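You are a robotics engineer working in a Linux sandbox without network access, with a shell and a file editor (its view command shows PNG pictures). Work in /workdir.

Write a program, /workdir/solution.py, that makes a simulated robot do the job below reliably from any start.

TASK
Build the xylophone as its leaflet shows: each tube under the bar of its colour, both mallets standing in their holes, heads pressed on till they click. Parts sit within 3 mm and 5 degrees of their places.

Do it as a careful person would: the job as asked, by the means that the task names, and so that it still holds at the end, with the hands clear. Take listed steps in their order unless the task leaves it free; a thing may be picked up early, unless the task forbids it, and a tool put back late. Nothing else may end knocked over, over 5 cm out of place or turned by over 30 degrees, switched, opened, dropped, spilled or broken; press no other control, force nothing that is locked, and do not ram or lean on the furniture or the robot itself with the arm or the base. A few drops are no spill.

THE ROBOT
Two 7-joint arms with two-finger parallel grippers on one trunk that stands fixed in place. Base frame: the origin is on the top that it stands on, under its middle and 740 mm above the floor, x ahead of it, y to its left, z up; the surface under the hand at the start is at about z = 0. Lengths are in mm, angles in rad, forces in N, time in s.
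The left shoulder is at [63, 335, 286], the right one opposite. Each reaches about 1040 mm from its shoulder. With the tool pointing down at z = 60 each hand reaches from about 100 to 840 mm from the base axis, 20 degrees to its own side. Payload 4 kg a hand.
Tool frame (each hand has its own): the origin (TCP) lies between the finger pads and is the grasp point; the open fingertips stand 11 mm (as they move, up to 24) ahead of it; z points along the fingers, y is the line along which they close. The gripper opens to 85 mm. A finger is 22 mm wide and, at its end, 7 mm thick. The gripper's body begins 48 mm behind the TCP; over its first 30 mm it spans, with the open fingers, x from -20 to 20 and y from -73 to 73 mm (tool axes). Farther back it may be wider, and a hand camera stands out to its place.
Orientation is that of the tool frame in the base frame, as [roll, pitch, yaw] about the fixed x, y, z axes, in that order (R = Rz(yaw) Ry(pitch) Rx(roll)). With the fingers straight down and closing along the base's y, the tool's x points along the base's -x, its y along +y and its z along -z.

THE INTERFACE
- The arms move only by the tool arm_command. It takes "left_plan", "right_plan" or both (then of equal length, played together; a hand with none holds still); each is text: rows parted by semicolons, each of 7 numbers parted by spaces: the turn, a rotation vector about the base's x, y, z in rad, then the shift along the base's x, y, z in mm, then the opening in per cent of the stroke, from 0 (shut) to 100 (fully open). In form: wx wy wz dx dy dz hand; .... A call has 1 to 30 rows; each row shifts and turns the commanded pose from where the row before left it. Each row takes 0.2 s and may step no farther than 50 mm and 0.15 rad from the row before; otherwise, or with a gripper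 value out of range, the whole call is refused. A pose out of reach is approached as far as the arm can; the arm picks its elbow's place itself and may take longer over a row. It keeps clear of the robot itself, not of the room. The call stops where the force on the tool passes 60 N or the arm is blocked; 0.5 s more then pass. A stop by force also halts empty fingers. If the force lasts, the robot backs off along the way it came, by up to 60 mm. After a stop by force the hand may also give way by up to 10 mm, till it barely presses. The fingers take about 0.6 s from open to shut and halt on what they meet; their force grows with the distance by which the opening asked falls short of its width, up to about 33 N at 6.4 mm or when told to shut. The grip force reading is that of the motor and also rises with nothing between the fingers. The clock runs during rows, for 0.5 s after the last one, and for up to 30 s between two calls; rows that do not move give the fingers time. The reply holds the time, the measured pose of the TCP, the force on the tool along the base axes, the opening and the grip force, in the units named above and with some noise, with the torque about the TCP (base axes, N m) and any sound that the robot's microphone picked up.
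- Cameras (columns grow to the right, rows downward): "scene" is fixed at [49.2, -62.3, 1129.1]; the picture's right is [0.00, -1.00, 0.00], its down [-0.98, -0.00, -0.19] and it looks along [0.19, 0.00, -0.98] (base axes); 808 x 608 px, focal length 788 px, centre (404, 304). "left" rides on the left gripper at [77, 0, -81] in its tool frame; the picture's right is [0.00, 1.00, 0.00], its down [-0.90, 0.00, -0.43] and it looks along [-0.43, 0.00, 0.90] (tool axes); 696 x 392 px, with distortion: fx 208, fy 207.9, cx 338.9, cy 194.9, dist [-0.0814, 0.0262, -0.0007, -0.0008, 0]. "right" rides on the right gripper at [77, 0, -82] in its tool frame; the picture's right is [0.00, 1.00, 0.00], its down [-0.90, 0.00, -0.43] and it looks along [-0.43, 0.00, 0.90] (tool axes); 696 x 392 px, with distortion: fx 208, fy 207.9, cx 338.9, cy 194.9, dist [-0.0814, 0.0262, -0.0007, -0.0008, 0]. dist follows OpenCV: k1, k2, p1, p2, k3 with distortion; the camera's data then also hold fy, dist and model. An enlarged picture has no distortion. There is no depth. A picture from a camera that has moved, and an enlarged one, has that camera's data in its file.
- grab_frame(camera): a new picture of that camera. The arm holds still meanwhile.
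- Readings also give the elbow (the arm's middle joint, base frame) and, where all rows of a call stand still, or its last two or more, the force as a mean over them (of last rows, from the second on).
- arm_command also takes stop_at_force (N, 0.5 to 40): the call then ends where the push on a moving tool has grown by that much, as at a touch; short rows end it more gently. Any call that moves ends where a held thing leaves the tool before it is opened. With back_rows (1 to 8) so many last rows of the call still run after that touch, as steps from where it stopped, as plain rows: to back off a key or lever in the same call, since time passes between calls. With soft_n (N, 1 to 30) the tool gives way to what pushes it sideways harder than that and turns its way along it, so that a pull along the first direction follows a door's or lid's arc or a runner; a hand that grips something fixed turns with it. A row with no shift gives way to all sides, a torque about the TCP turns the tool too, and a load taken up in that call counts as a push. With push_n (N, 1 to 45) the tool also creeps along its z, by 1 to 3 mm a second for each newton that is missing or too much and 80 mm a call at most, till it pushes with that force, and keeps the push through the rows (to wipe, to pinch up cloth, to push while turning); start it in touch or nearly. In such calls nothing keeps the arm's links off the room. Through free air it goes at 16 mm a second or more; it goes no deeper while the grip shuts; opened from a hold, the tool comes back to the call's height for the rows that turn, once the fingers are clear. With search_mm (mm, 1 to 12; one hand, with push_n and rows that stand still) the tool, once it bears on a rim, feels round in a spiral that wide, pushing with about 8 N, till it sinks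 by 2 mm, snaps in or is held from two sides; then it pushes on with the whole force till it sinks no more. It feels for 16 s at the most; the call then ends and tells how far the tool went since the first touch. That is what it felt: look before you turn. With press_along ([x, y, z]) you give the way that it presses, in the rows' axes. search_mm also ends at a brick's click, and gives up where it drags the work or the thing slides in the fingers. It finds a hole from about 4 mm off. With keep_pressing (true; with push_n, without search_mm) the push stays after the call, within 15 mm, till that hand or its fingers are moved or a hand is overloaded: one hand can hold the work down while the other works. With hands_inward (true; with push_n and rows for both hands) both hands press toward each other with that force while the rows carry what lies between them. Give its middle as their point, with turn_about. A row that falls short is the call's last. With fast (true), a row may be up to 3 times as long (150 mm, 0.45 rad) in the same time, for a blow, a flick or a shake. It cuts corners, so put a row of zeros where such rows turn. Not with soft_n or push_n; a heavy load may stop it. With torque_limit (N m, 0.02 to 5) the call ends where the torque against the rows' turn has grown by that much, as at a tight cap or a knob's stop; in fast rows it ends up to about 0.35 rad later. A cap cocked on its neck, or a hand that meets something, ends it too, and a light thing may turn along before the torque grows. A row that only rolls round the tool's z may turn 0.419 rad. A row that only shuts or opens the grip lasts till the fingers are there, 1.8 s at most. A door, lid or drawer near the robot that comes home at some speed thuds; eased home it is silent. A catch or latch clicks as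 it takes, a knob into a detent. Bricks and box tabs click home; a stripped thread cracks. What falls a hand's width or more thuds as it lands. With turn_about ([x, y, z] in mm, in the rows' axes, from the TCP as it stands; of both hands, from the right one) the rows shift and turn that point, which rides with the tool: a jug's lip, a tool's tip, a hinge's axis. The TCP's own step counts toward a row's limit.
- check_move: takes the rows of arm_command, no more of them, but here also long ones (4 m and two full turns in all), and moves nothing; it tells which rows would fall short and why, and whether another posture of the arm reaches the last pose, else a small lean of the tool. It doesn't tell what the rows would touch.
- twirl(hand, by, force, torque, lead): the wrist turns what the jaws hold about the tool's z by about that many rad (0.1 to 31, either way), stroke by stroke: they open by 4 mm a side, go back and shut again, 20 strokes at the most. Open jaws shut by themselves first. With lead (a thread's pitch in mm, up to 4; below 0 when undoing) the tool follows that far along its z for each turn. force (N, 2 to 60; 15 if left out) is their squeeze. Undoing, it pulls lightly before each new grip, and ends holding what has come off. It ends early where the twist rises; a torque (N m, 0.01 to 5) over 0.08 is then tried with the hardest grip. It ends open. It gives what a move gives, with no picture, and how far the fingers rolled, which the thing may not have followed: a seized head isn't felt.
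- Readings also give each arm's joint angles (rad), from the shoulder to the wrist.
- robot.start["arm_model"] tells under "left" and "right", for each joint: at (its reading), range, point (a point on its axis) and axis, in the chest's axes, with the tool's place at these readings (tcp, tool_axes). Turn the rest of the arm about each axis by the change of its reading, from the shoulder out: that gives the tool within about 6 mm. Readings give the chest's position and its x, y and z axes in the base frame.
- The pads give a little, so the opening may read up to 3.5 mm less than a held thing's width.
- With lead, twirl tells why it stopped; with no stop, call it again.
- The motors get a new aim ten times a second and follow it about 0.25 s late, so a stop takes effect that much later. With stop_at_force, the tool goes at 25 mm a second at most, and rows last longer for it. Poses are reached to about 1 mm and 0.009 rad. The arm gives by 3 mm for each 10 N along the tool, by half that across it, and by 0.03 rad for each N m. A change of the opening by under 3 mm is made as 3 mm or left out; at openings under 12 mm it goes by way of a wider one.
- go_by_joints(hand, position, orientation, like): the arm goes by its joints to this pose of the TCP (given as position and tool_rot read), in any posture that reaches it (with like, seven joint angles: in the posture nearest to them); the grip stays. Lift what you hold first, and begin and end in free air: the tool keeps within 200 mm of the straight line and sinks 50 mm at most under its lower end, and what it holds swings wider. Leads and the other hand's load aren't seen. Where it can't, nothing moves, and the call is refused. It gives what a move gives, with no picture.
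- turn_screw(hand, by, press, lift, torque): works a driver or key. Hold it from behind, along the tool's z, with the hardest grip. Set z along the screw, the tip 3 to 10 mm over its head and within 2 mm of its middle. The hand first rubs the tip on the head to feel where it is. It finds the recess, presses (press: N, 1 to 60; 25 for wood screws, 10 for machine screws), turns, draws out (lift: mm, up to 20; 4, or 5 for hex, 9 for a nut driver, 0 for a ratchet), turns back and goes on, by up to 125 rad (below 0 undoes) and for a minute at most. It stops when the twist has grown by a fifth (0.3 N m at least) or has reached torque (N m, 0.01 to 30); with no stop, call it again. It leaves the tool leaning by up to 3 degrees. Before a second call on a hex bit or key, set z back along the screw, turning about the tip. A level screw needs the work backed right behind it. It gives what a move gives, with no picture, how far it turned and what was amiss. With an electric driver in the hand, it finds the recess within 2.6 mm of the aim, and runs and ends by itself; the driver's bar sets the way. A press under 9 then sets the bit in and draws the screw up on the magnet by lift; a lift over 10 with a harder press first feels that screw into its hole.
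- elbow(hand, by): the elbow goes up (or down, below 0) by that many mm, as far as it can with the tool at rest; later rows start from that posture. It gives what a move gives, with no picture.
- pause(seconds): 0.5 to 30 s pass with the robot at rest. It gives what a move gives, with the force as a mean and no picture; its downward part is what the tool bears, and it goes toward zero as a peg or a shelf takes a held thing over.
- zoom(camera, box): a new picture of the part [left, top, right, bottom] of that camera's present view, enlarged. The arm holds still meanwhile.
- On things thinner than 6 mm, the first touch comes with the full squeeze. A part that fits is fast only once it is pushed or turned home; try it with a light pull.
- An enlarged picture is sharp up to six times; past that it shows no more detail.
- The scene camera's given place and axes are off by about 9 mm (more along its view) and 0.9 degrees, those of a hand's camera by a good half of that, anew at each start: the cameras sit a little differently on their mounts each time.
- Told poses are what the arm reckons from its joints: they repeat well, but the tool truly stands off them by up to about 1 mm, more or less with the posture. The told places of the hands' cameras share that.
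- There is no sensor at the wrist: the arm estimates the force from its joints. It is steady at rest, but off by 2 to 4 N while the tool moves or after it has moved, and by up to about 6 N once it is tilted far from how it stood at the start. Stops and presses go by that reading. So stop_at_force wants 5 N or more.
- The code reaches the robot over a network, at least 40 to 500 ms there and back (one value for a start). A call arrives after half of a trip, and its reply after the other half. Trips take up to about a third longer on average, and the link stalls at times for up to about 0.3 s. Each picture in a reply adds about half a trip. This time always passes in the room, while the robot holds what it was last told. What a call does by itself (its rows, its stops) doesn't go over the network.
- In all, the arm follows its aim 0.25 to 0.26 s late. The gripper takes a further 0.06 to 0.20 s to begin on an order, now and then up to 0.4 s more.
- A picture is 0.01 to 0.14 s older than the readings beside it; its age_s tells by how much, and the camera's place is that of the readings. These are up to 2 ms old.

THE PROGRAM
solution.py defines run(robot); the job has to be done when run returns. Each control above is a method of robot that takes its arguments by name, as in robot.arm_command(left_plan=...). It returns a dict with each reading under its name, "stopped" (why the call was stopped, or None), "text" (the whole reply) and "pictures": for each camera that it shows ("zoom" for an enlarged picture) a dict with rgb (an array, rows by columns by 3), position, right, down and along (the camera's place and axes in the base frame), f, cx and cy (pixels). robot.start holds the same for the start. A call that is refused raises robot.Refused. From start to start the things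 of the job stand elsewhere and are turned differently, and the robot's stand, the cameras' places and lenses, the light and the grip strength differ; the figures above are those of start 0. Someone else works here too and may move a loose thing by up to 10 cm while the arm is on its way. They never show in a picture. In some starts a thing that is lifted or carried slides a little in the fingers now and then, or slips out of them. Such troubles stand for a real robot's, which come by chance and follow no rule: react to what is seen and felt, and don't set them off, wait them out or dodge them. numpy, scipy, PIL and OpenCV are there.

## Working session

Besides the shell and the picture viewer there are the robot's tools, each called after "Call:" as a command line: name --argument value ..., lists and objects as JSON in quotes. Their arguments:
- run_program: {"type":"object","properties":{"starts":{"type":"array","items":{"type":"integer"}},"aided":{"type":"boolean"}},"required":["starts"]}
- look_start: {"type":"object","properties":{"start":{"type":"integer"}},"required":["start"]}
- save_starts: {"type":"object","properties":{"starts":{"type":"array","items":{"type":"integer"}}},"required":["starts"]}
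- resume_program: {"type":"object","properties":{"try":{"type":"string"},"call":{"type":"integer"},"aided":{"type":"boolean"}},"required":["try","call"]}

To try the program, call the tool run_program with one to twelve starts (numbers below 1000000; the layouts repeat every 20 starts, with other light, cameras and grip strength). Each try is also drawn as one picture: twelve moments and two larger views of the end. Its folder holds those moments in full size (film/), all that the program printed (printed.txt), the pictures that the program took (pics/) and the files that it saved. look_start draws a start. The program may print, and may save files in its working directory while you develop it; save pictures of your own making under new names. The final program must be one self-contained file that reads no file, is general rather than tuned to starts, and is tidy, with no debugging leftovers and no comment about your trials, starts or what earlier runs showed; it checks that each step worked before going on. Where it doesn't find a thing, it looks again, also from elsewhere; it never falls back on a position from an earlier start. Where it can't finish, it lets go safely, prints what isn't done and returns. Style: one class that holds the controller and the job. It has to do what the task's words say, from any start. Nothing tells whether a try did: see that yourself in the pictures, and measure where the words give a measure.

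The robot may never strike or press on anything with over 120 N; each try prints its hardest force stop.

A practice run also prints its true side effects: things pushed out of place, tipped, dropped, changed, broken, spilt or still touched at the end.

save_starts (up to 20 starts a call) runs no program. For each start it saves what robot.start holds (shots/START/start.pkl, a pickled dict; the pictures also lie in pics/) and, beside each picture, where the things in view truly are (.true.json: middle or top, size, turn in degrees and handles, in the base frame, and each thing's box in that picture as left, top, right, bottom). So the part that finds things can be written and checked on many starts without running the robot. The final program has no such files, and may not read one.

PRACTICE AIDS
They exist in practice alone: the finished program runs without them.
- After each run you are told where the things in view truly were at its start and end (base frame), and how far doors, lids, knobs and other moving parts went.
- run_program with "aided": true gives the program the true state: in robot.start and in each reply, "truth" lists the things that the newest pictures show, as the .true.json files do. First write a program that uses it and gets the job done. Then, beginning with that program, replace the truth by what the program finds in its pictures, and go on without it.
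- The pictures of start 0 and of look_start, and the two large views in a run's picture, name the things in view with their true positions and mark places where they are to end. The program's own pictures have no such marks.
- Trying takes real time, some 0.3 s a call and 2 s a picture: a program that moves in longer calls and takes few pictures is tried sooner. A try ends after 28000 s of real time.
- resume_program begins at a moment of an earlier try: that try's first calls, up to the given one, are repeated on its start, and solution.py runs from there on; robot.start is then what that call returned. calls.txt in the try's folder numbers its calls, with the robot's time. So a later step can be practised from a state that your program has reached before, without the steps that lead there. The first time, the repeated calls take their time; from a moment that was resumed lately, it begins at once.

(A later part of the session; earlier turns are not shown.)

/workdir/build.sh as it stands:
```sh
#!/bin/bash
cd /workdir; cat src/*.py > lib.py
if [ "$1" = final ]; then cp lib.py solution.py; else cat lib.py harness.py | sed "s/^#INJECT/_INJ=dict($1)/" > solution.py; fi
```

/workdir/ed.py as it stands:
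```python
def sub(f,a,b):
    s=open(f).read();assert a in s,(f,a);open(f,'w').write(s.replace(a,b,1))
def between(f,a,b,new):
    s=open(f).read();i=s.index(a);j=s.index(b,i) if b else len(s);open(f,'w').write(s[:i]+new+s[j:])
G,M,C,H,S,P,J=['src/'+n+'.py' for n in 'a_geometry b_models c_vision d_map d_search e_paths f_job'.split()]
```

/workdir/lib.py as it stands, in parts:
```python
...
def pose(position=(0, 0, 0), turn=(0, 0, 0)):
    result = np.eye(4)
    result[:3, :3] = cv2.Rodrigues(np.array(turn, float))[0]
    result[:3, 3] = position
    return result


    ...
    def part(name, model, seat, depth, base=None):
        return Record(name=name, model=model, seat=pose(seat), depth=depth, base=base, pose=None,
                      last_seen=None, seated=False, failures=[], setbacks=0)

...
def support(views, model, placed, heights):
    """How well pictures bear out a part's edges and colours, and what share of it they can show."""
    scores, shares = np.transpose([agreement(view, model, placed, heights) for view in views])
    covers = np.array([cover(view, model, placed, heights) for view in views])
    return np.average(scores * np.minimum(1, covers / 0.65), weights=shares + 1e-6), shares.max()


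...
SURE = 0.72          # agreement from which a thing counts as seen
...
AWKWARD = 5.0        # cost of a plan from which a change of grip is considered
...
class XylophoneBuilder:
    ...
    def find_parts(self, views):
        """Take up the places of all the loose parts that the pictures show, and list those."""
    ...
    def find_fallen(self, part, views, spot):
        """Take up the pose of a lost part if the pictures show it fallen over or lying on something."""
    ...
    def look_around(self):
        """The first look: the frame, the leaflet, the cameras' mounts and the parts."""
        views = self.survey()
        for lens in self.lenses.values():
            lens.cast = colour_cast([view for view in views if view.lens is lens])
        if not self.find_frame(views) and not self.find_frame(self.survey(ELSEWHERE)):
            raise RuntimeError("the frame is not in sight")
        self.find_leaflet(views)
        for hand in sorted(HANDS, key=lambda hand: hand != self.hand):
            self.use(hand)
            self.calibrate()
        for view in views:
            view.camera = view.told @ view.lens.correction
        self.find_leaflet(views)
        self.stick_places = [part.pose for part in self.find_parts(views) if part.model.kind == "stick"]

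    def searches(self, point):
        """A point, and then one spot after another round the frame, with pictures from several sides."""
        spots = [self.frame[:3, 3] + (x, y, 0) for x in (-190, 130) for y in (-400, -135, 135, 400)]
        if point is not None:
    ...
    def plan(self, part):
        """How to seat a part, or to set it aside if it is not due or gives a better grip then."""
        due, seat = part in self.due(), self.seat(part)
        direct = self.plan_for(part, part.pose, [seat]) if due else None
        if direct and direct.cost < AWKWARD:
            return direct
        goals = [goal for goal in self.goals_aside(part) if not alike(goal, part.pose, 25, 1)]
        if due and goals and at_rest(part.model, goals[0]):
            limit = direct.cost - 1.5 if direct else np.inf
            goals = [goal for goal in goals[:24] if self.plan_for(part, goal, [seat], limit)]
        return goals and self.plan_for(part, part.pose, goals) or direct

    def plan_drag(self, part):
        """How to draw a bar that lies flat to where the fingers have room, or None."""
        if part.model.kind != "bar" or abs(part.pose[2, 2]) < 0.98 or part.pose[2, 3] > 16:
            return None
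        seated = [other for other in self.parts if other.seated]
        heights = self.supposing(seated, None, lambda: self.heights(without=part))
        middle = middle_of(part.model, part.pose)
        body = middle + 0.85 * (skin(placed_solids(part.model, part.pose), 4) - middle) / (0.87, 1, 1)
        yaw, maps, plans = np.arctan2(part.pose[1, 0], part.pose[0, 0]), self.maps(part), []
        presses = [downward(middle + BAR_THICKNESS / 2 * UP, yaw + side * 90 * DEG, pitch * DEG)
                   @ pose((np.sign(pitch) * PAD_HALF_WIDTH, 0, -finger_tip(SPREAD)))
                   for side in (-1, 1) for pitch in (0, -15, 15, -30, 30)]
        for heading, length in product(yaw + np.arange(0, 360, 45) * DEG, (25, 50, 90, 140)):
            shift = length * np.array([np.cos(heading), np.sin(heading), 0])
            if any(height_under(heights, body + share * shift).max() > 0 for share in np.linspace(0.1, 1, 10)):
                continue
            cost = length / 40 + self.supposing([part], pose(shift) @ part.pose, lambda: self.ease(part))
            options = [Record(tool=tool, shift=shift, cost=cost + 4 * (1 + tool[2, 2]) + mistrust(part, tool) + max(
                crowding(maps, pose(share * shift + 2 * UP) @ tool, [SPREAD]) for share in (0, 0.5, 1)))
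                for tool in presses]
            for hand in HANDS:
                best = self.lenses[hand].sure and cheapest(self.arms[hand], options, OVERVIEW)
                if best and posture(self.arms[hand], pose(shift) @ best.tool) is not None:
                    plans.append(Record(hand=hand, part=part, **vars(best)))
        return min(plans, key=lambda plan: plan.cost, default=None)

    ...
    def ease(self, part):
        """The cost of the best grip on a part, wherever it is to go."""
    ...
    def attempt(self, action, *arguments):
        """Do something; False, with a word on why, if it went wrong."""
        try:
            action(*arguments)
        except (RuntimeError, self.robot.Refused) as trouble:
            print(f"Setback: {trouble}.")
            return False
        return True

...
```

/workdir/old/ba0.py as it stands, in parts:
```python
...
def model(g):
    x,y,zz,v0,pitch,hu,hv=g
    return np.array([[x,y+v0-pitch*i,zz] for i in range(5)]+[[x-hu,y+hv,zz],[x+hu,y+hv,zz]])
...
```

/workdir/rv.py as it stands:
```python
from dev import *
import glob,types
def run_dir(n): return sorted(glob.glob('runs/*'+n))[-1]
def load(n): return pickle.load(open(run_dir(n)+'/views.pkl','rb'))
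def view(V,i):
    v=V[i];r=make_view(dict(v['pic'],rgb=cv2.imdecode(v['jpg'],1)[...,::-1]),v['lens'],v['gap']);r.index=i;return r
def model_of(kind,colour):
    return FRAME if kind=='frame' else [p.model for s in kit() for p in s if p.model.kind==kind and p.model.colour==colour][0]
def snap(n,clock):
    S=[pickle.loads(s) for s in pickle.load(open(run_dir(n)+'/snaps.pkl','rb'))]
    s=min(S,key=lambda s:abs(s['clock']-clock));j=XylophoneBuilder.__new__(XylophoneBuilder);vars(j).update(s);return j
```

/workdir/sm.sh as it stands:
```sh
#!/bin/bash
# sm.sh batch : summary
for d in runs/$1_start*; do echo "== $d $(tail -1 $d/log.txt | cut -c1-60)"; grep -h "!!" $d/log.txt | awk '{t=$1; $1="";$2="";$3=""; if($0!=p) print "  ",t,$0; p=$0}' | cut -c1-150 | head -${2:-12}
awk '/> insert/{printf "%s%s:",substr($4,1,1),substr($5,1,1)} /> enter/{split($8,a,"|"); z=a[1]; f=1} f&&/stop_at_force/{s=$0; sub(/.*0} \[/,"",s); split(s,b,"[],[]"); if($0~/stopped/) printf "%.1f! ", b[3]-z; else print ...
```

```bash
cd /workdir && cat > p6.py <<'EOF'
from ed import *
sub(J,'''            self.find_parts(views)
            self.find_fallen(part, views, spot)
''','''            self.find_parts(views)
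            heights = self.heights(without=part, wall=False)
            if part.pose is None or support(views, part.model, part.pose, heights)[0] < SURE:
                self.find_fallen(part, views, spot)
''')
sub(J,'''        if direct and direct.cost < AWKWARD:
            return direct
''','''        if direct and direct.cost < AWKWARD or np.isinf(self.ease(part)):
            return direct
''')
sub(J,'''        if part.model.kind != "bar" or abs(part.pose[2, 2]) < 0.98 or part.pose[2, 3] > 16:
            return None
''','''        flat = abs(part.pose[2, 2]) > 0.98 and part.pose[2, 3] < 16
        if part.model.kind != "bar" or not flat or self.ease(part) < AWKWARD:
            return None
''')
sub(J,'''        except (RuntimeError, self.robot.Refused) as trouble:''','''        except (RuntimeError, ValueError, cv2.error, self.robot.Refused) as trouble:''')
EOF
python p6.py && ./build.sh "bar=(2,.5)" && time python t24.py 183 193 185 187 181 195 190
```

```text
== 183 ['yellow bar', 'green bar', 'blue bar']
   yellow bar ('right', np.float64(1.9), '[ 325. -413.  137.] spin 0 tilt 0', 12.0, '->', '[ 390. -172.   35.] spin 45 tilt 45', 'goal up 0.71') 20s
   green bar None 52s
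     drag None 0s
   blue bar ('right', np.float64(0.1), '[363. -39.  27.] spin 6 tilt 0', 28.0, '->', '[ 329. -474.  121.] spin -0 tilt 0', 'goal up 1.00') 0s
== 193 ['orange bar', 'green bar']
   orange bar ('left', np.float64(2.2), '[351.  75. 140.] spin -0 tilt 20', 12.0, '->', '[443. 354.  37.] spin 37 tilt 48', 'goal up 0.71') 20s
   green bar ('left', np.float64(2.7), '[296. 235.  29.] spin 6 tilt 20', 28.0, '->', '[385. -31. 123.] spin -0 tilt 20', 'goal up 1.00') 2s
== 185 ['yellow bar', 'green bar']
   yellow bar ('left', np.float64(3.9), '[388. -10. 122.] spin -0 tilt 40', 28.0, '->', '[449. 263.  69.] spin -90 tilt 85', 'goal up 0.57') 6s
   green bar None 51s
     drag None 0s
== 187 ['orange bar']
   orange bar ('left', np.float64(5.2), '[194. -14.  67.] spin -6 tilt 3', 28.0, '->', '[364. 139.  57.] spin -135 tilt 75', 'goal up 0.42') 2s
== 181 ['green bar']
   green bar None 2s
     drag ('right', np.float64(0.7), '[385. 180.  33.] spin 88 tilt 0', array([18., 17.,  0.])) 10s
== 195 ['yellow bar', 'blue bar']
   yellow bar None 1s
     drag ('right', np.float64(1.7), '[331. 335.  35.] spin 92 tilt 15', array([-1., 25.,  0.])) 8s
   blue bar None 1s
     drag ('right', np.float64(1.5), '[321. 302.  35.] spin 91 tilt 15', array([  1., -25.,   0.])) 10s
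== 190 ['orange bar', 'green bar', 'blue bar']
   orange bar None 1s
     drag ('right', np.float64(8.5), '[364. 181.  33.] spin 93 tilt 0', array([-19.,  17.,   0.])) 2s
   green bar None 1s
     drag None 0s
   blue bar ('right', np.float64(6.5), '[454. 233.  29.] spin -177 tilt 40', 28.0, '->', '[374. 306.  42.] spin 45 tilt 75', 'goal up 0.42') 10s
real	3m20.401s
user	3m18.365s
sys	0m2.163s
```

Call:
run_program --starts '[200,201,203,205,207,210,213,215,216,219]' --aided true

```text
start 200: the program ran to its end; ended at 1014 s after 624 calls; force stops 0; side effects: none; picture: runs/017_start200/film.png
truly, at the start (base frame, mm): red resonator tube middle [317.0, -357.0, 37.0], turned -146.0 degrees; red-dot bar middle [351.0, 202.0, 6.0], turned -90.0 degrees; orange resonator tube middle [182.0, -164.0, 33.0], turned 13.0 degrees; orange-dot bar middle [404.0, 72.0, 6.0], turned -80.0 degrees; yellow resonator tube middle [277.0, -203.0, 29.0], turned 1.0 degrees; yellow-dot bar middle [501.0, 320.0, 6.0], turned -74.0 degrees; green resonator tube middle [205.0, -76.0, 24.0], turned -167.0 degrees; green-dot bar middle [342.0, 150.0, 6.0], turned -95.0 degrees; blue resonator tube middle [480.0, -178.0, 21.0], turned 116.0 degrees; blue-dot bar middle [398.0, 249.0, 6.0], turned -89.0 degrees; mallet stick middle [371.0, -416.0, 19.0], turned -93.0 degrees; mallet stick middle [368.0, -464.0, 19.0], turned -94.0 degrees; mallet head middle [412.0, -296.0, 12.0], turned -75.0 degrees; mallet head middle [488.0, -481.0, 12.0], turned -35.0 degrees; xylophone leaflet middle [615.0, -120.0, 133.0], turned -91.0 degrees; xylophone frame middle [378.0, -110.0, 57.0], turned -90.0 degrees
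truly, at the end (base frame, mm): red resonator tube middle [378.0, -5.0, 51.0], turned 154.0 degrees; red-dot bar middle [379.0, -5.0, 100.0], turned -90.0 degrees; orange resonator tube middle [379.0, -48.0, 55.0], turned -15.0 degrees; orange-dot bar middle [378.0, -47.0, 100.0], turned -90.0 degrees; yellow resonator tube middle [379.0, -89.0, 59.0], turned -45.0 degrees; yellow-dot bar middle [379.0, -89.0, 100.0], turned -90.0 degrees; green resonator tube middle [378.0, -131.0, 64.0], turned -154.0 degrees; green-dot bar middle [379.0, -132.0, 100.0], turned -90.0 degrees; blue resonator tube middle [378.0, -173.0, 67.0], turned 83.0 degrees; blue-dot bar middle [378.0, -174.0, 100.0], turned -90.0 degrees; mallet stick middle [410.0, -225.0, 116.0], turned 118.0 degrees; mallet stick middle [346.0, -225.0, 116.0], turned 154.0 degrees; mallet head middle [410.0, -225.0, 199.0], turned 15.0 degrees; mallet head middle [346.0, -225.0, 199.0], turned -6.0 degrees; brown pizza-style box right front ear middle [127.0, -701.0, 2.0], turned to -0.0 degrees (shut 90.0, open 0.0); brown pizza-style box inner wall middle [245.0, -641.0, 2.0], turned to -0.0 degrees (shut 90.0, open 0.0)
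truly, parts that move: brown pizza-style box right front ear turns from 90 (shut) to 0 (open) degrees: -0 at the start, -0 to -0 on the way, -0 at the end; brown pizza-style box inner wall turns from 90 (shut) to 0 (open) degrees: -0 at the start, -0 to -0 on the way, -0 at the end; brown pizza-style box left front ear turns from 90 (shut) to 0 (open) degrees: -0 at the start, -0 to -0 on the way, -0 at the end
Setback: the orange bar is not seen between the fingers.
Setback: the yellow bar slipped out.
Setback: the green bar slipped out.
Setback: the blue bar is not where it was.
Setback: the fingers touched something beside the orange bar.
The xylophone is built.

start 201: the program ran to its end; ended at 1095 s after 587 calls; force stops 0; side effects: none; picture: runs/017_start201/film.png
truly, at the start (base frame, mm): red resonator tube middle [463.0, -208.0, 37.0], turned -100.0 degrees; red-dot bar middle [214.0, 34.0, 6.0], turned 0.0 degrees; orange resonator tube middle [207.0, -371.0, 33.0], turned -45.0 degrees; orange-dot bar middle [392.0, 172.0, 6.0], turned -87.0 degrees; yellow resonator tube middle [495.0, -140.0, 29.0], turned -11.0 degrees; yellow-dot bar middle [403.0, 396.0, 6.0], turned -68.0 degrees; green resonator tube middle [364.0, -233.0, 24.0], turned -124.0 degrees; green-dot bar middle [384.0, 228.0, 6.0], turned -90.0 degrees; blue resonator tube middle [188.0, -255.0, 21.0], turned -62.0 degrees; blue-dot bar middle [425.0, 297.0, 6.0], turned -70.0 degrees; mallet stick middle [429.0, -338.0, 19.0], turned -121.0 degrees; mallet stick middle [404.0, -380.0, 19.0], turned -121.0 degrees; mallet head middle [486.0, -78.0, 12.0], turned -133.0 degrees; mallet head middle [301.0, -184.0, 12.0], turned -170.0 degrees; stick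 rest middle [416.0, -359.0, 10.0], turned -121.0 degrees; xylophone frame middle [378.0, -10.0, 57.0], turned -90.0 degrees
truly, at the end (base frame, mm): red resonator tube middle [379.0, 95.0, 51.0], turned -103.0 degrees; red-dot bar middle [379.0, 96.0, 100.0], turned 90.0 degrees; orange resonator tube middle [379.0, 53.0, 55.0], turned -175.0 degrees; orange-dot bar middle [380.0, 53.0, 100.0], turned -90.0 degrees; yellow resonator tube middle [379.0, 12.0, 59.0], turned -21.0 degrees; yellow-dot bar middle [380.0, 11.0, 100.0], turned -90.0 degrees; green resonator tube middle [379.0, -31.0, 64.0], turned -98.0 degrees; green-dot bar middle [379.0, -30.0, 100.0], turned -90.0 degrees; blue resonator tube middle [378.0, -74.0, 67.0], turned 135.0 degrees; blue-dot bar middle [379.0, -72.0, 100.0], turned 90.0 degrees; mallet stick middle [345.0, -125.0, 116.0], turned 160.0 degrees; mallet stick middle [410.0, -125.0, 116.0], turned 64.0 degrees; mallet head middle [345.0, -125.0, 199.0], turned 155.0 degrees; mallet head middle [410.0, -125.0, 199.0], turned -47.0 degrees; yellow plug middle [223.0, 624.0, 6.0], turned 134.0 degrees; brown pizza-style box right front ear middle [127.0, -601.0, 2.0], turned to -0.0 degrees (shut 90.0, open 0.0)
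truly, parts that move: brown pizza-style box right front ear turns from 90 (shut) to 0 (open) degrees: -0 at the start, -0 to -0 on the way, -0 at the end; brown pizza-style box right side turns from 90 (shut) to 0 (open) degrees: 0 at the start, 0 to 0 on the way, 0 at the end; brown pizza-style box left front ear turns from 90 (shut) to 0 (open) degrees: -0 at the start, -0 to -0 on the way, -0 at the end; brown pizza-style box front wall turns from 90 (shut) to 0 (open) degrees: -0 at the start, -0 to -0 on the way, -0 at the end; brown pizza-style box wall top turns from 90 (shut) to 0 (open) degrees: -0 at the start, -0 to -0 on the way, -0 at the end; brown pizza-style box inner wall turns from 90 (shut) to 0 (open) degrees: -0 at the start, -0 to -0 on the way, -0 at the end
Setback: the blue tube slipped out.
Setback: there is no grip on the blue tube.
Setback: there is no grip on the blue tube.
Setback: there is no grip on the blue tube.
Setback: the blue tube slipped out.
Setback: the red bar slipped out.
Setback: the red bar does not sit.
Setback: the blue bar slipped out.
The xylophone is built.

start 203: the program ran to its end; ended at 1103 s after 495 calls; force stops 0; side effects: none; picture: runs/017_start203/film.png
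truly, at the start (base frame, mm): red resonator tube middle [149.0, -619.0, 37.0], turned -52.0 degrees; red-dot bar middle [305.0, -104.0, 6.0], turned -94.0 degrees; orange resonator tube middle [219.0, -480.0, 33.0], turned -8.0 degrees; orange-dot bar middle [262.0, -227.0, 6.0], turned -99.0 degrees; yellow resonator tube middle [297.0, -644.0, 29.0], turned -96.0 degrees; yellow-dot bar middle [370.0, 31.0, 6.0], turned 86.0 degrees; green resonator tube middle [198.0, -298.0, 24.0], turned -127.0 degrees; green-dot bar middle [348.0, -167.0, 6.0], turned -91.0 degrees; blue resonator tube middle [247.0, -645.0, 21.0], turned 77.0 degrees; blue-dot bar middle [362.0, -39.0, 6.0], turned -84.0 degrees; mallet stick middle [463.0, -754.0, 19.0], turned -106.0 degrees; mallet stick middle [449.0, -801.0, 19.0], turned -106.0 degrees; mallet head middle [350.0, -742.0, 12.0], turned 97.0 degrees; mallet head middle [213.0, -593.0, 12.0], turned -57.0 degrees; xylophone frame middle [328.0, -410.0, 57.0], turned -90.0 degrees; blue patch lead middle [432.0, 129.0, 3.0]
truly, at the end (base frame, mm): red resonator tube middle [328.0, -304.0, 51.0], turned -39.0 degrees; red-dot bar middle [316.0, -249.0, 14.0], turned -100.0 degrees; orange resonator tube middle [328.0, -346.0, 55.0], turned -42.0 degrees; orange-dot bar middle [328.0, -347.0, 100.0], turned 90.0 degrees; yellow resonator tube middle [329.0, -390.0, 59.0], turned -106.0 degrees; yellow-dot bar middle [328.0, -388.0, 100.0], turned 90.0 degrees; green resonator tube middle [327.0, -431.0, 64.0], turned -107.0 degrees; green-dot bar middle [329.0, -430.0, 100.0], turned -90.0 degrees; blue resonator tube middle [328.0, -472.0, 67.0], turned 75.0 degrees; blue-dot bar middle [328.0, -472.0, 100.0],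 turned -90.0 degrees; mallet stick middle [463.0, -754.0, 19.0], turned -106.0 degrees; mallet stick middle [449.0, -801.0, 19.0], turned -106.0 degrees; mallet head middle [350.0, -742.0, 12.0], turned 97.0 degrees; mallet head middle [213.0, -593.0, 12.0], turned -57.0 degrees
truly, parts that move: brown pizza-style box inner wall turns from 90 (shut) to 0 (open) degrees: -0 at the start, -0 to -0 on the way, -0 at the end
Setback: the orange bar slipped out.
Setback: the red bar slipped out.
Setback: the blue bar slipped out.
Setback: there is no grip on the red bar.
Setback: there is no grip on the red bar.
Setback: there is no grip on the red bar.
Setback: there is no grip on the red bar.
Setback: there is no grip on the red bar.
Setback: there is no grip on the red bar.
Setback: there is no grip on the red bar.
Setback: there is no grip on the red bar.
Setback: there is no grip on the red bar.
Not in place: red bar, first stick, second stick, first head, second head.

start 205: the program ran to its end; ended at 808 s after 448 calls; force stops 0; side effects: none; picture: runs/017_start205/film.png
truly, at the start (base frame, mm): red resonator tube middle [371.0, -429.0, 37.0], turned 104.0 degrees; red-dot bar middle [365.0, 277.0, 6.0], turned -96.0 degrees; orange resonator tube middle [488.0, -29.0, 33.0], turned 65.0 degrees; orange-dot bar middle [221.0, -55.0, 6.0], turned -163.0 degrees; yellow resonator tube middle [552.0, -192.0, 29.0], turned 12.0 degrees; yellow-dot bar middle [428.0, 406.0, 6.0], turned -83.0 degrees; green resonator tube middle [139.0, -172.0, 24.0], turned -146.0 degrees; green-dot bar middle [310.0, 204.0, 6.0], turned -100.0 degrees; blue resonator tube middle [418.0, -229.0, 21.0], turned -104.0 degrees; blue-dot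 bar middle [417.0, 338.0, 6.0], turned -96.0 degrees; mallet stick middle [408.0, -326.0, 19.0], turned -90.0 degrees; mallet stick middle [408.0, -374.0, 19.0], turned -90.0 degrees; mallet head middle [356.0, -218.0, 12.0], turned 37.0 degrees; mallet head middle [254.0, -195.0, 12.0], turned -9.0 degrees; xylophone leaflet middle [625.0, 60.0, 133.0], turned -90.0 degrees; xylophone frame middle [378.0, -10.0, 57.0], turned -90.0 degrees
truly, at the end (base frame, mm): red resonator tube middle [378.0, 95.0, 51.0], turned 177.0 degrees; red-dot bar middle [379.0, 95.0, 100.0], turned -90.0 degrees; orange resonator tube middle [378.0, 53.0, 55.0], turned 98.0 degrees; orange-dot bar middle [377.0, 53.0, 100.0], turned -90.0 degrees; yellow resonator tube middle [378.0, 11.0, 59.0], turned 13.0 degrees; yellow-dot bar middle [377.0, 12.0, 100.0], turned -90.0 degrees; green resonator tube middle [378.0, -32.0, 64.0], turned -159.0 degrees; green-dot bar middle [378.0, -31.0, 100.0], turned -89.0 degrees; blue resonator tube middle [378.0, -73.0, 67.0], turned -71.0 degrees; blue-dot bar middle [377.0, -72.0, 100.0], turned -90.0 degrees; mallet stick middle [411.0, -125.0, 116.0], turned -161.0 degrees; mallet stick middle [346.0, -124.0, 116.0], turned 155.0 degrees; mallet head middle [411.0, -125.0, 199.0], turned 38.0 degrees; mallet head middle [346.0, -124.0, 199.0], turned -54.0 degrees; yellow plug middle [223.0, 624.0, 6.0], turned 148.0 degrees; brown pizza-style box right front ear middle [127.0, -601.0, 2.0], turned to -0.0 degrees (shut 90.0, open 0.0)
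truly, parts that move: brown pizza-style box right front ear turns from 90 (shut) to 0 (open) degrees: -0 at the start, -0 to -0 on the way, -0 at the end; brown pizza-style box right side turns from 90 (shut) to 0 (open) degrees: 0 at the start, 0 to 0 on the way, 0 at the end; brown pizza-style box left front ear turns from 90 (shut) to 0 (open) degrees: -0 at the start, -0 to -0 on the way, -0 at the end; brown pizza-style box front wall turns from 90 (shut) to 0 (open) degrees: -0 at the start, -0 to -0 on the way, -0 at the end; brown pizza-style box wall top turns from 90 (shut) to 0 (open) degrees: -0 at the start, -0 to -0 on the way, -0 at the end; brown pizza-style box inner wall turns from 90 (shut) to 0 (open) degrees: -0 at the start, -0 to -0 on the way, -0 at the end
Setback: the blue tube is not where it was.
Setback: the red bar slipped out.
Setback: the orange bar slipped out.
The xylophone is built.

start 207: the program ran to its end; ended at 759 s after 411 calls; force stops 0; side effects: none; picture: runs/017_start207/film.png
truly, at the start (base frame, mm): red resonator tube middle [376.0, -258.0, 37.0], turned -170.0 degrees; red-dot bar middle [438.0, 239.0, 6.0], turned -90.0 degrees; orange resonator tube middle [193.0, -420.0, 33.0], turned -157.0 degrees; orange-dot bar middle [151.0, -65.0, 6.0], turned 127.0 degrees; yellow resonator tube middle [142.0, -205.0, 29.0], turned 12.0 degrees; yellow-dot bar middle [450.0, 364.0, 6.0], turned -92.0 degrees; green resonator tube middle [300.0, -272.0, 24.0], turned 161.0 degrees; green-dot bar middle [258.0, 127.0, 6.0], turned -73.0 degrees; blue resonator tube middle [576.0, -337.0, 21.0], turned 102.0 degrees; blue-dot bar middle [237.0, 261.0, 6.0], turned -90.0 degrees; mallet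 stick middle [339.0, -373.0, 19.0], turned -76.0 degrees; mallet stick middle [350.0, -420.0, 19.0], turned -77.0 degrees; mallet head middle [212.0, -192.0, 12.0], turned 59.0 degrees; mallet head middle [221.0, -291.0, 12.0], turned -43.0 degrees; xylophone leaflet middle [535.0, -77.0, 133.0], turned -84.0 degrees; stick rest middle [344.0, -396.0, 10.0], turned -76.0 degrees
truly, at the end (base frame, mm): red resonator tube middle [336.0, 43.0, 51.0], turned -129.0 degrees; red-dot bar middle [336.0, 43.0, 100.0], turned 88.0 degrees; orange resonator tube middle [334.0, 0.0, 55.0], turned -47.0 degrees; orange-dot bar middle [334.0, 0.0, 100.0], turned 88.0 degrees; yellow resonator tube middle [332.0, -41.0, 59.0], turned -1.0 degrees; yellow-dot bar middle [333.0, -41.0, 100.0], turned -93.0 degrees; green resonator tube middle [330.0, -83.0, 64.0], turned 98.0 degrees; green-dot bar middle [332.0, -84.0, 100.0], turned -92.0 degrees; blue-dot bar middle [329.0, -125.0, 100.0], turned 88.0 degrees; mallet stick middle [294.0, -177.0, 116.0], turned 170.0 degrees; mallet stick middle [360.0, -178.0, 116.0], turned 137.0 degrees; mallet head middle [359.0, -178.0, 199.0], turned -32.0 degrees; mallet head middle [304.0, -160.0, 88.0], turned -51.0 degrees; brown pizza-style box front wall middle [195.0, -650.0, 2.0], turned to -0.0 degrees (shut 90.0, open 0.0); brown pizza-style box wall top middle [195.0, -620.0, 2.0], turned to -0.0 degrees (shut 90.0, open 0.0); yellow plug middle [173.0, 574.0, 6.0], turned 148.0 degrees
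truly, parts that move: brown pizza-style box front wall turns from 90 (shut) to 0 (open) degrees: -0 at the start, -0 to -0 on the way, -0 at the end; brown pizza-style box wall top turns from 90 (shut) to 0 (open) degrees: -0 at the start, -0 to -0 on the way, -0 at the end; brown pizza-style box left front ear turns from 90 (shut) to 0 (open) degrees: -0 at the start, -0 to -0 on the way, -0 at the end; brown pizza-style box inner wall turns from 90 (shut) to 0 (open) degrees: -0 at the start, -0 to -0 on the way, -0 at the end
Setback: the mallet is not seen standing.
The xylophone is built.

start 210: the program ran to its end; ended at 988 s after 536 calls; force stops 0; side effects: none; picture: runs/017_start210/film.png
truly, at the start (base frame, mm): red resonator tube middle [551.0, -389.0, 37.0], turned -80.0 degrees; red-dot bar middle [398.0, 287.0, 6.0], turned -93.0 degrees; orange resonator tube middle [453.0, -203.0, 33.0], turned 138.0 degrees; orange-dot bar middle [363.0, 178.0, 6.0], turned -84.0 degrees; yellow resonator tube middle [476.0, -117.0, 29.0], turned 105.0 degrees; yellow-dot bar middle [195.0, 255.0, 6.0], turned -107.0 degrees; green resonator tube middle [381.0, -194.0, 24.0], turned 165.0 degrees; green-dot bar middle [397.0, 232.0, 6.0], turned -91.0 degrees; blue resonator tube middle [312.0, -186.0, 21.0], turned 81.0 degrees; blue-dot bar middle [474.0, 385.0, 6.0], turned 83.0 degrees; mallet stick middle [408.0, -326.0, 19.0], turned -90.0 degrees; mallet stick middle [408.0, -374.0, 19.0], turned -90.0 degrees; mallet head middle [200.0, -53.0, 12.0], turned -30.0 degrees; mallet head middle [551.0, -269.0, 12.0], turned 163.0 degrees; xylophone frame middle [378.0, -10.0, 57.0], turned -90.0 degrees; xylophone leaflet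 middle [632.0, -10.0, 133.0], turned -90.0 degrees
truly, at the end (base frame, mm): red resonator tube middle [378.0, 94.0, 51.0], turned -18.0 degrees; red-dot bar middle [378.0, 94.0, 100.0], turned -90.0 degrees; orange resonator tube middle [377.0, 53.0, 55.0], turned 135.0 degrees; orange-dot bar middle [378.0, 54.0, 100.0], turned -89.0 degrees; yellow resonator tube middle [378.0, 11.0, 59.0], turned 57.0 degrees; yellow-dot bar middle [378.0, 11.0, 100.0], turned 91.0 degrees; green resonator tube middle [378.0, -31.0, 64.0], turned 167.0 degrees; green-dot bar middle [378.0, -31.0, 100.0], turned -90.0 degrees; blue resonator tube middle [378.0, -73.0, 67.0], turned 124.0 degrees; blue-dot bar middle [378.0, -74.0, 100.0], turned 90.0 degrees; mallet stick middle [345.0, -125.0, 116.0], turned 179.0 degrees; mallet stick middle [410.0, -124.0, 116.0], turned 161.0 degrees; mallet head middle [345.0, -125.0, 199.0], turned -59.0 degrees; mallet head middle [410.0, -124.0, 199.0], turned 98.0 degrees; yellow plug middle [223.0, 624.0, 6.0], turned 148.0 degrees; brown pizza-style box right front ear middle [127.0, -601.0, 2.0], turned to -0.0 degrees (shut 90.0, open 0.0)
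truly, parts that move: brown pizza-style box right front ear turns from 90 (shut) to 0 (open) degrees: -0 at the start, -0 to -0 on the way, -0 at the end; brown pizza-style box right side turns from 90 (shut) to 0 (open) degrees: 0 at the start, 0 to 0 on the way, 0 at the end; brown pizza-style box left front ear turns from 90 (shut) to 0 (open) degrees: -0 at the start, -0 to -0 on the way, -0 at the end; brown pizza-style box front wall turns from 90 (shut) to 0 (open) degrees: -0 at the start, -0 to -0 on the way, -0 at the end; brown pizza-style box wall top turns from 90 (shut) to 0 (open) degrees: -0 at the start, -0 to -0 on the way, -0 at the end
Setback: the yellow bar slipped out.
solution.py:467: RuntimeWarning: invalid value encountered in scalar divide
  share=weights[shown].sum() / weights.sum())
Setback: the yellow bar is not where it was.
Setback: the yellow bar is not where it was.
Setback: the yellow bar is not where it was.
Setback: the yellow bar is not where it was.
Setback: the green bar slipped out.
The xylophone is built.

start 213: the program ran to its end; ended at 875 s after 490 calls; force stops 0; side effects: none; picture: runs/017_start213/film.png
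truly, at the start (base frame, mm): red resonator tube middle [434.0, -199.0, 37.0], turned -28.0 degrees; red-dot bar middle [419.0, 301.0, 6.0], turned -89.0 degrees; orange resonator tube middle [487.0, -93.0, 33.0], turned 131.0 degrees; orange-dot bar middle [200.0, 99.0, 6.0], turned -61.0 degrees; yellow resonator tube middle [169.0, -140.0, 29.0], turned 32.0 degrees; yellow-dot bar middle [364.0, 423.0, 6.0], turned -83.0 degrees; green resonator tube middle [230.0, -107.0, 24.0], turned 178.0 degrees; green-dot bar middle [290.0, 234.0, 6.0], turned -84.0 degrees; blue resonator tube middle [372.0, -325.0, 21.0], turned 12.0 degrees; blue-dot bar middle [371.0, 360.0, 6.0], turned -88.0 degrees; mallet stick middle [511.0, -331.0, 19.0], turned -88.0 degrees; mallet stick middle [512.0, -380.0, 19.0], turned -88.0 degrees; mallet head middle [278.0, -275.0, 12.0], turned 76.0 degrees; mallet head middle [341.0, -197.0, 12.0], turned 46.0 degrees; xylophone leaflet middle [630.0, 9.0, 133.0], turned -90.0 degrees; xylophone frame middle [378.0, -10.0, 57.0], turned -90.0 degrees
truly, at the end (base frame, mm): red resonator tube middle [378.0, 95.0, 51.0], turned 14.0 degrees; red-dot bar middle [378.0, 96.0, 100.0], turned -90.0 degrees; orange resonator tube middle [378.0, 53.0, 55.0], turned 164.0 degrees; orange-dot bar middle [379.0, 53.0, 100.0], turned 90.0 degrees; yellow resonator tube middle [378.0, 12.0, 59.0], turned -88.0 degrees; yellow-dot bar middle [379.0, 11.0, 100.0], turned -90.0 degrees; green resonator tube middle [378.0, -31.0, 64.0], turned 178.0 degrees; green-dot bar middle [378.0, -30.0, 100.0], turned -90.0 degrees; blue resonator tube middle [378.0, -73.0, 67.0], turned 45.0 degrees; blue-dot bar middle [379.0, -73.0, 100.0], turned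 -89.0 degrees; mallet stick middle [346.0, -125.0, 116.0], turned 44.0 degrees; mallet stick middle [410.0, -125.0, 116.0], turned 37.0 degrees; mallet head middle [410.0, -125.0, 199.0], turned 95.0 degrees; mallet head middle [346.0, -125.0, 199.0], turned -158.0 degrees; yellow plug middle [223.0, 624.0, 6.0], turned 148.0 degrees; brown pizza-style box right front ear middle [127.0, -601.0, 2.0], turned to 0.0 degrees (shut 90.0, open 0.0)
truly, parts that move: brown pizza-style box right front ear turns from 90 (shut) to 0 (open) degrees: -0 at the start, -0 to -0 on the way, 0 at the end; brown pizza-style box right side turns from 90 (shut) to 0 (open) degrees: 0 at the start, 0 to 0 on the way, 0 at the end; brown pizza-style box left front ear turns from 90 (shut) to 0 (open) degrees: -0 at the start, -0 to -0 on the way, 0 at the end; brown pizza-style box front wall turns from 90 (shut) to 0 (open) degrees: -0 at the start, -0 to -0 on the way, -0 at the end; brown pizza-style box wall top turns from 90 (shut) to 0 (open) degrees: -0 at the start, -0 to -0 on the way, -0 at the end; brown pizza-style box inner wall turns from 90 (shut) to 0 (open) degrees: -0 at the start, -0 to -0 on the way, 0 at the end
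Setback: the red bar slipped out.
Setback: the orange bar slipped out.
solution.py:467: RuntimeWarning: invalid value encountered in scalar divide
  share=weights[shown].sum() / weights.sum())
Setback: the yellow bar is not where it was.
Setback: the first stick does not sit.
Setback: the second stick does not sit.
The xylophone is built.

start 215: the program ran to its end; ended at 1218 s after 561 calls; force stops 0; side effects: none; picture: runs/017_start215/film.png
truly, at the start (base frame, mm): red resonator tube middle [485.0, -371.0, 37.0], turned -52.0 degrees; red-dot bar middle [349.0, 243.0, 6.0], turned -88.0 degrees; orange resonator tube middle [151.0, -329.0, 33.0], turned -93.0 degrees; orange-dot bar middle [349.0, 119.0, 6.0], turned -87.0 degrees; yellow resonator tube middle [328.0, -313.0, 29.0], turned -97.0 degrees; yellow-dot bar middle [331.0, 376.0, 6.0], turned 95.0 degrees; green resonator tube middle [212.0, -112.0, 24.0], turned 151.0 degrees; green-dot bar middle [277.0, 185.0, 6.0], turned -83.0 degrees; blue resonator tube middle [395.0, -270.0, 21.0], turned 176.0 degrees; blue-dot bar middle [322.0, 300.0, 6.0], turned -85.0 degrees; mallet stick middle [358.0, -375.0, 19.0], turned -86.0 degrees; mallet stick middle [361.0, -424.0, 19.0], turned -86.0 degrees; mallet head middle [233.0, -406.0, 12.0], turned -89.0 degrees; mallet head middle [132.0, -174.0, 12.0], turned 37.0 degrees; xylophone leaflet middle [562.0, -60.0, 133.0], turned -91.0 degrees; stick rest middle [359.0, -400.0, 10.0], turned -86.0 degrees
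truly, at the end (base frame, mm): red resonator tube middle [327.0, 45.0, 51.0], turned 9.0 degrees; red-dot bar middle [328.0, 45.0, 100.0], turned -90.0 degrees; orange resonator tube middle [329.0, 3.0, 55.0], turned -5.0 degrees; orange-dot bar middle [328.0, 4.0, 100.0], turned -90.0 degrees; yellow resonator tube middle [328.0, -39.0, 59.0], turned 129.0 degrees; yellow-dot bar middle [329.0, -40.0, 100.0], turned 90.0 degrees; green resonator tube middle [328.0, -81.0, 64.0], turned 121.0 degrees; green-dot bar middle [314.0, -15.0, 112.0], turned 91.0 degrees; blue resonator tube middle [329.0, -123.0, 67.0], turned -155.0 degrees; blue-dot bar middle [327.0, -123.0, 100.0], turned -90.0 degrees; mallet stick middle [358.0, -375.0, 19.0], turned -86.0 degrees; mallet stick middle [361.0, -424.0, 19.0], turned -86.0 degrees; mallet head middle [233.0, -406.0, 12.0], turned -89.0 degrees; mallet head middle [132.0, -174.0, 12.0], turned 37.0 degrees; brown pizza-style box front wall middle [195.0, -650.0, 2.0], turned to -0.0 degrees (shut 90.0, open 0.0); brown pizza-style box wall top middle [195.0, -620.0, 2.0], turned to -0.0 degrees (shut 90.0, open 0.0)
truly, parts that move: brown pizza-style box front wall turns from 90 (shut) to 0 (open) degrees: -0 at the start, -0 to -0 on the way, -0 at the end; brown pizza-style box wall top turns from 90 (shut) to 0 (open) degrees: -0 at the start, -0 to -0 on the way, -0 at the end; brown pizza-style box left front ear turns from 90 (shut) to 0 (open) degrees: -0 at the start, -0 to -0 on the way, -0 at the end; brown pizza-style box inner wall turns from 90 (shut) to 0 (open) degrees: -0 at the start, -0 to -0 on the way, -0 at the end; brown pizza-style box right front ear turns from 90 (shut) to 0 (open) degrees: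 -0 at the start, -0 to -0 on the way, -0 at the end
Setback: the red bar slipped out.
Setback: the green bar slipped out.
Setback: it found no way there; nothing moved.
solution.py:467: RuntimeWarning: invalid value encountered in scalar divide
  share=weights[shown].sum() / weights.sum())
Setback: the green bar is not where it was.
Setback: the green bar is not where it was.
Setback: it found no way there; nothing moved.
Setback: it found no way there; nothing moved.
Setback: the green bar is not where it was.
Setback: it found no way there; nothing moved.
Setback: it found no way there; nothing moved.
Setback: the green bar is not where it was.
Setback: it found no way there; nothing moved.
Setback: it found no way there; nothing moved.
Setback: the green bar is not where it was.
Setback: it found no way there; nothing moved.
Setback: it found no way there; nothing moved.
Setback: the green bar is not where it was.
Setback: it found no way there; nothing moved.
Setback: it found no way there; nothing moved.
Setback: the green bar is not where it was.
Setback: it found no way there; nothing moved.
Setback: it found no way there; nothing moved.
Setback: the green bar is not where it was.
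Not in place: green bar, first stick, second stick, first head, second head.

start 216: the program ran to its end; ended at 809 s after 468 calls; force stops 0; side effects: none; picture: runs/017_start216/film.png
truly, at the start (base frame, mm): red resonator tube middle [197.0, -358.0, 37.0], turned 76.0 degrees; red-dot bar middle [425.0, -67.0, 6.0], turned -92.0 degrees; orange resonator tube middle [491.0, -586.0, 33.0], turned 61.0 degrees; orange-dot bar middle [376.0, -168.0, 6.0], turned -94.0 degrees; yellow resonator tube middle [487.0, -400.0, 29.0], turned 156.0 degrees; yellow-dot bar middle [488.0, 63.0, 6.0], turned -82.0 degrees; green resonator tube middle [157.0, -706.0, 24.0], turned -9.0 degrees; green-dot bar middle [398.0, -117.0, 6.0], turned -91.0 degrees; blue resonator tube middle [198.0, -559.0, 21.0], turned 158.0 degrees; blue-dot bar middle [294.0, 12.0, 6.0], turned -73.0 degrees; mallet stick middle [400.0, -671.0, 19.0], turned -93.0 degrees; mallet stick middle [397.0, -720.0, 19.0], turned -93.0 degrees; mallet head middle [402.0, -552.0, 12.0], turned 178.0 degrees; mallet head middle [266.0, -411.0, 12.0], turned -9.0 degrees; stick rest middle [399.0, -696.0, 10.0], turned -93.0 degrees; brown pizza-style box inner wall middle [245.0, -891.0, 2.0], turned to -0.0 degrees (shut 90.0, open 0.0)
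truly, at the end (base frame, mm): red resonator tube middle [378.0, -255.0, 51.0], turned -146.0 degrees; red-dot bar middle [379.0, -254.0, 100.0], turned -90.0 degrees; orange resonator tube middle [378.0, -297.0, 55.0], turned 152.0 degrees; orange-dot bar middle [379.0, -297.0, 100.0], turned -90.0 degrees; yellow resonator tube middle [378.0, -339.0, 59.0], turned 109.0 degrees; yellow-dot bar middle [377.0, -339.0, 100.0], turned -91.0 degrees; green resonator tube middle [378.0, -381.0, 64.0], turned 7.0 degrees; green-dot bar middle [379.0, -381.0, 100.0], turned -90.0 degrees; blue resonator tube middle [379.0, -423.0, 67.0], turned -155.0 degrees; blue-dot bar middle [379.0, -422.0, 100.0], turned -89.0 degrees; mallet stick middle [411.0, -475.0, 116.0], turned 134.0 degrees; mallet stick middle [347.0, -475.0, 116.0], turned 1.0 degrees; mallet head middle [411.0, -475.0, 199.0], turned -131.0 degrees; mallet head middle [347.0, -475.0, 199.0], turned 79.0 degrees
truly, parts that move: brown pizza-style box inner wall turns from 90 (shut) to 0 (open) degrees: -0 at the start, -0 to -0 on the way, -0 at the end; brown pizza-style box wall top turns from 90 (shut) to 0 (open) degrees: -0 at the start, -0 to -0 on the way, -0 at the end; brown pizza-style box left front ear turns from 90 (shut) to 0 (open) degrees: -0 at the start, -0 to -0 on the way, -0 at the end
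Setback: the orange bar slipped out.
Setback: the yellow bar is not where it was.
The xylophone is built.

start 219: the program ran to its end; ended at 1272 s after 701 calls; force stops 0; side effects: none; picture: runs/017_start219/film.png
truly, at the start (base frame, mm): red resonator tube middle [347.0, -208.0, 37.0], turned 143.0 degrees; red-dot bar middle [377.0, 293.0, 6.0], turned -92.0 degrees; orange resonator tube middle [219.0, 57.0, 33.0], turned 89.0 degrees; orange-dot bar middle [494.0, 86.0, 6.0], turned 10.0 degrees; yellow resonator tube middle [194.0, -271.0, 29.0], turned 144.0 degrees; yellow-dot bar middle [418.0, 417.0, 6.0], turned -86.0 degrees; green resonator tube middle [285.0, -279.0, 24.0], turned -34.0 degrees; green-dot bar middle [214.0, 181.0, 6.0], turned 70.0 degrees; blue resonator tube middle [157.0, -117.0, 21.0], turned -37.0 degrees; blue-dot bar middle [406.0, 354.0, 6.0], turned -80.0 degrees; mallet stick middle [461.0, -294.0, 19.0], turned -108.0 degrees; mallet stick middle [446.0, -340.0, 19.0], turned -108.0 degrees; mallet head middle [421.0, -221.0, 12.0], turned 159.0 degrees; mallet head middle [265.0, -344.0, 12.0], turned 165.0 degrees; stick rest middle [453.0, -317.0, 10.0], turned -108.0 degrees; xylophone leaflet middle [634.0, 37.0, 133.0], turned -90.0 degrees
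truly, at the end (base frame, mm): red resonator tube middle [377.0, 95.0, 51.0], turned 142.0 degrees; red-dot bar middle [377.0, 96.0, 100.0], turned -90.0 degrees; orange resonator tube middle [378.0, 53.0, 55.0], turned 91.0 degrees; orange-dot bar middle [377.0, 54.0, 100.0], turned -90.0 degrees; yellow resonator tube middle [378.0, 12.0, 59.0], turned 135.0 degrees; yellow-dot bar middle [379.0, 11.0, 100.0], turned 90.0 degrees; green resonator tube middle [377.0, -31.0, 64.0], turned -14.0 degrees; green-dot bar middle [379.0, -31.0, 100.0], turned -90.0 degrees; blue resonator tube middle [378.0, -73.0, 67.0], turned 12.0 degrees; blue-dot bar middle [379.0, -73.0, 100.0], turned -90.0 degrees; mallet stick middle [409.0, -124.0, 116.0], turned 76.0 degrees; mallet stick middle [346.0, -124.0, 116.0], turned 155.0 degrees; mallet head middle [409.0, -124.0, 199.0], turned 159.0 degrees; mallet head middle [346.0, -124.0, 199.0], turned -149.0 degrees; yellow plug middle [223.0, 624.0, 6.0], turned 99.0 degrees; brown pizza-style box right front ear middle [127.0, -601.0, 2.0], turned to -0.0 degrees (shut 90.0, open 0.0)
truly, parts that move: brown pizza-style box right front ear turns from 90 (shut) to 0 (open) degrees: -0 at the start, -0 to -0 on the way, -0 at the end; brown pizza-style box right side turns from 90 (shut) to 0 (open) degrees: 0 at the start, 0 to 0 on the way, 0 at the end; brown pizza-style box left front ear turns from 90 (shut) to 0 (open) degrees: -0 at the start, -0 to -0 on the way, -0 at the end; brown pizza-style box front wall turns from 90 (shut) to 0 (open) degrees: -0 at the start, -0 to -0 on the way, -0 at the end; brown pizza-style box wall top turns from 90 (shut) to 0 (open) degrees: -0 at the start, -0 to -0 on the way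, -0 at the end; brown pizza-style box inner wall turns from 90 (shut) to 0 (open) degrees: -0 at the start, -0 to -0 on the way, -0 at the end
Setback: the red bar is not where it was.
Setback: the orange bar slipped out.
Setback: the orange bar does not sit.
Setback: the yellow bar slipped out.
Setback: it found no way there; nothing moved.
Setback: it found no way there; nothing moved.
Setback: it found no way there; nothing moved.
Setback: it found no way there; nothing moved.
Setback: it found no way there; nothing moved.
Setback: it found no way there; nothing moved.
Setback: it found no way there; nothing moved.
Setback: it found no way there; nothing moved.
The xylophone is built.
```

```bash
cd /workdir && ./sm.sh 017 3 | cut -c1-220; grep -n "> insert\|> press\|!!" runs/017_start207/log.txt | tail -12
```

```text
== runs/017_start200 1013.9  end 1481.376323223114 200.316183917 158
   414.7    RuntimeError('the orange bar is not seen between the fingers')
   450.8    RuntimeError('the yellow bar slipped out')
   559.8    RuntimeError('the green bar slipped out')
bt:0.2! -0.6! -0.2! -3.4! . gt:-0.1! -0.4! -0.3! -2.5! . yt:-0.5! 0.2! 0.4! 0.1! . ot:. rt:. rb:. ob:. yb:gb:bb:. ob:. yb:-0.4! 0.2! 0.0! . gb:. fs:. ss:. fh:. snap12 sh:. snap12 
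== runs/017_start201 1095.0  end 1875.2125725746155 427.001442478 156
   152.4    RuntimeError('the blue tube slipped out')
   319.5    RuntimeError('there is no grip on the blue tube')
   442.5    RuntimeError('the blue tube slipped out')
bt:gt:. yt:. ot:-2.7! . rt:. bt:. rb:rb:. yb:. gb:. bb:ob:0.4! 0.1! . bb:-0.1! -2.9! fs:. ss:. fh:. snap12 sh:. snap12 
== runs/017_start203 1102.1  end 1599.9336559772491 322.839920807 134
   342.9    RuntimeError('the orange bar slipped out')
   476.0    RuntimeError('the red bar slipped out')
   596.4    RuntimeError('the blue bar slipped out')
bt:. gt:. yt:. ot:. rt:. ob:rb:yb:. gb:. bb:ob:. bb:. 
== runs/017_start205  807.9  end 1174.572744846344 144.94219905 120
   147.4    RuntimeError('the blue tube is not where it was')
   380.9    RuntimeError('the red bar slipped out')
   464.7    RuntimeError('the orange bar slipped out')
gt:. yt:. ot:. rt:. bt:. rb:rb:. ob:yb:. gb:. bb:. ob:. fs:. ss:. fh:. snap12 sh:. snap17 
== runs/017_start207  758.5  end 1175.4345862865448 130.563554279 107
   750.3    RuntimeError('the mallet is not seen standing')
bt:. gt:. yt:. ot:. rt:. rb:. ob:. yb:. gb:. bb:. fs:-1.6! . ss:. fh:-0.2! . snap12 sh:. 
== runs/017_start210  987.4  end 1578.9489841461182 296.022541075 143
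   371.1    RuntimeError('the yellow bar slipped out')
   431.6    RuntimeError('the yellow bar is not where it was')
   722.8    RuntimeError('the green bar slipped out')
bt:. gt:. yt:. ot:. rt:. ob:. rb:. yb:gb:bb:. gb:. yb:. fs:. ss:. fh:. snap12 sh:. snap12 
== runs/017_start213  874.4  end 1258.3106520175934 150.392586531 132
   325.2    RuntimeError('the red bar slipped out')
   364.4    RuntimeError('the orange bar slipped out')
   486.4    RuntimeError('the yellow bar is not where it was')
bt:. gt:. yt:. ot:. rt:. rb:ob:gb:. bb:. rb:. yb:. ob:. fs:. ss:. fh:. snap12 sh:. snap12 
== runs/017_start215 1217.4  end 1860.1793155670166 478.621443711 143
   361.0    RuntimeError('the red bar slipped out')
   439.1    RuntimeError('the green bar slipped out')
   604.9    Refused('it found no way there; nothing moved')
bt:. -3.4! -0.6! . gt:. yt:. ot:. rt:. ob:. rb:yb:. gb:bb:. rb:. 
== runs/017_start216  808.6  end 1292.8360319137573 162.075052328 123
   391.8    RuntimeError('the orange bar slipped out')
   469.3    RuntimeError('the yellow bar is not where it was')
bt:. gt:. yt:. ot:. rt:-0.5! . rb:. ob:ob:. gb:. bb:. yb:. fs:. ss:-1.0! . fh:. snap12 sh:0.8! 0.6! 0.6! 0.6! 0.6! . snap17 
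== runs/017_start219 1272.1  end 2249.683170557022 659.742889121 170
   289.0    RuntimeError('the red bar is not where it was')
   325.9    RuntimeError('the orange bar slipped out')
   381.7    RuntimeError('the orange bar does not sit')
bt:. gt:. yt:. ot:. rt:. ob:ob:. yb:gb:. bb:rb:. yb:bb:yb:bb:ob:yb:ob:. yb:bb:. yb:. fs:. ss:. fh:. snap12 sh:. snap17 
399: 370.9  > insert orange bar
460: 411.3  > insert yellow bar
519: 442.1  > insert green bar
582: 479.2  > insert blue bar
655: 533.4  > insert first stick
723: 583.6  > insert second stick
780: 639.6  > insert first head
822: 663.9   > press <365.6 -171.1 219.4|45 24>
857: 694.2  > insert second head
893: 723.2   > press <302.4 -173.3 217.1|30 18>
927: 750.3    !! stand_upright RuntimeError('the mallet is not seen standing')
928: 750.3   !! insert RuntimeError('the mallet is not seen standing')
```

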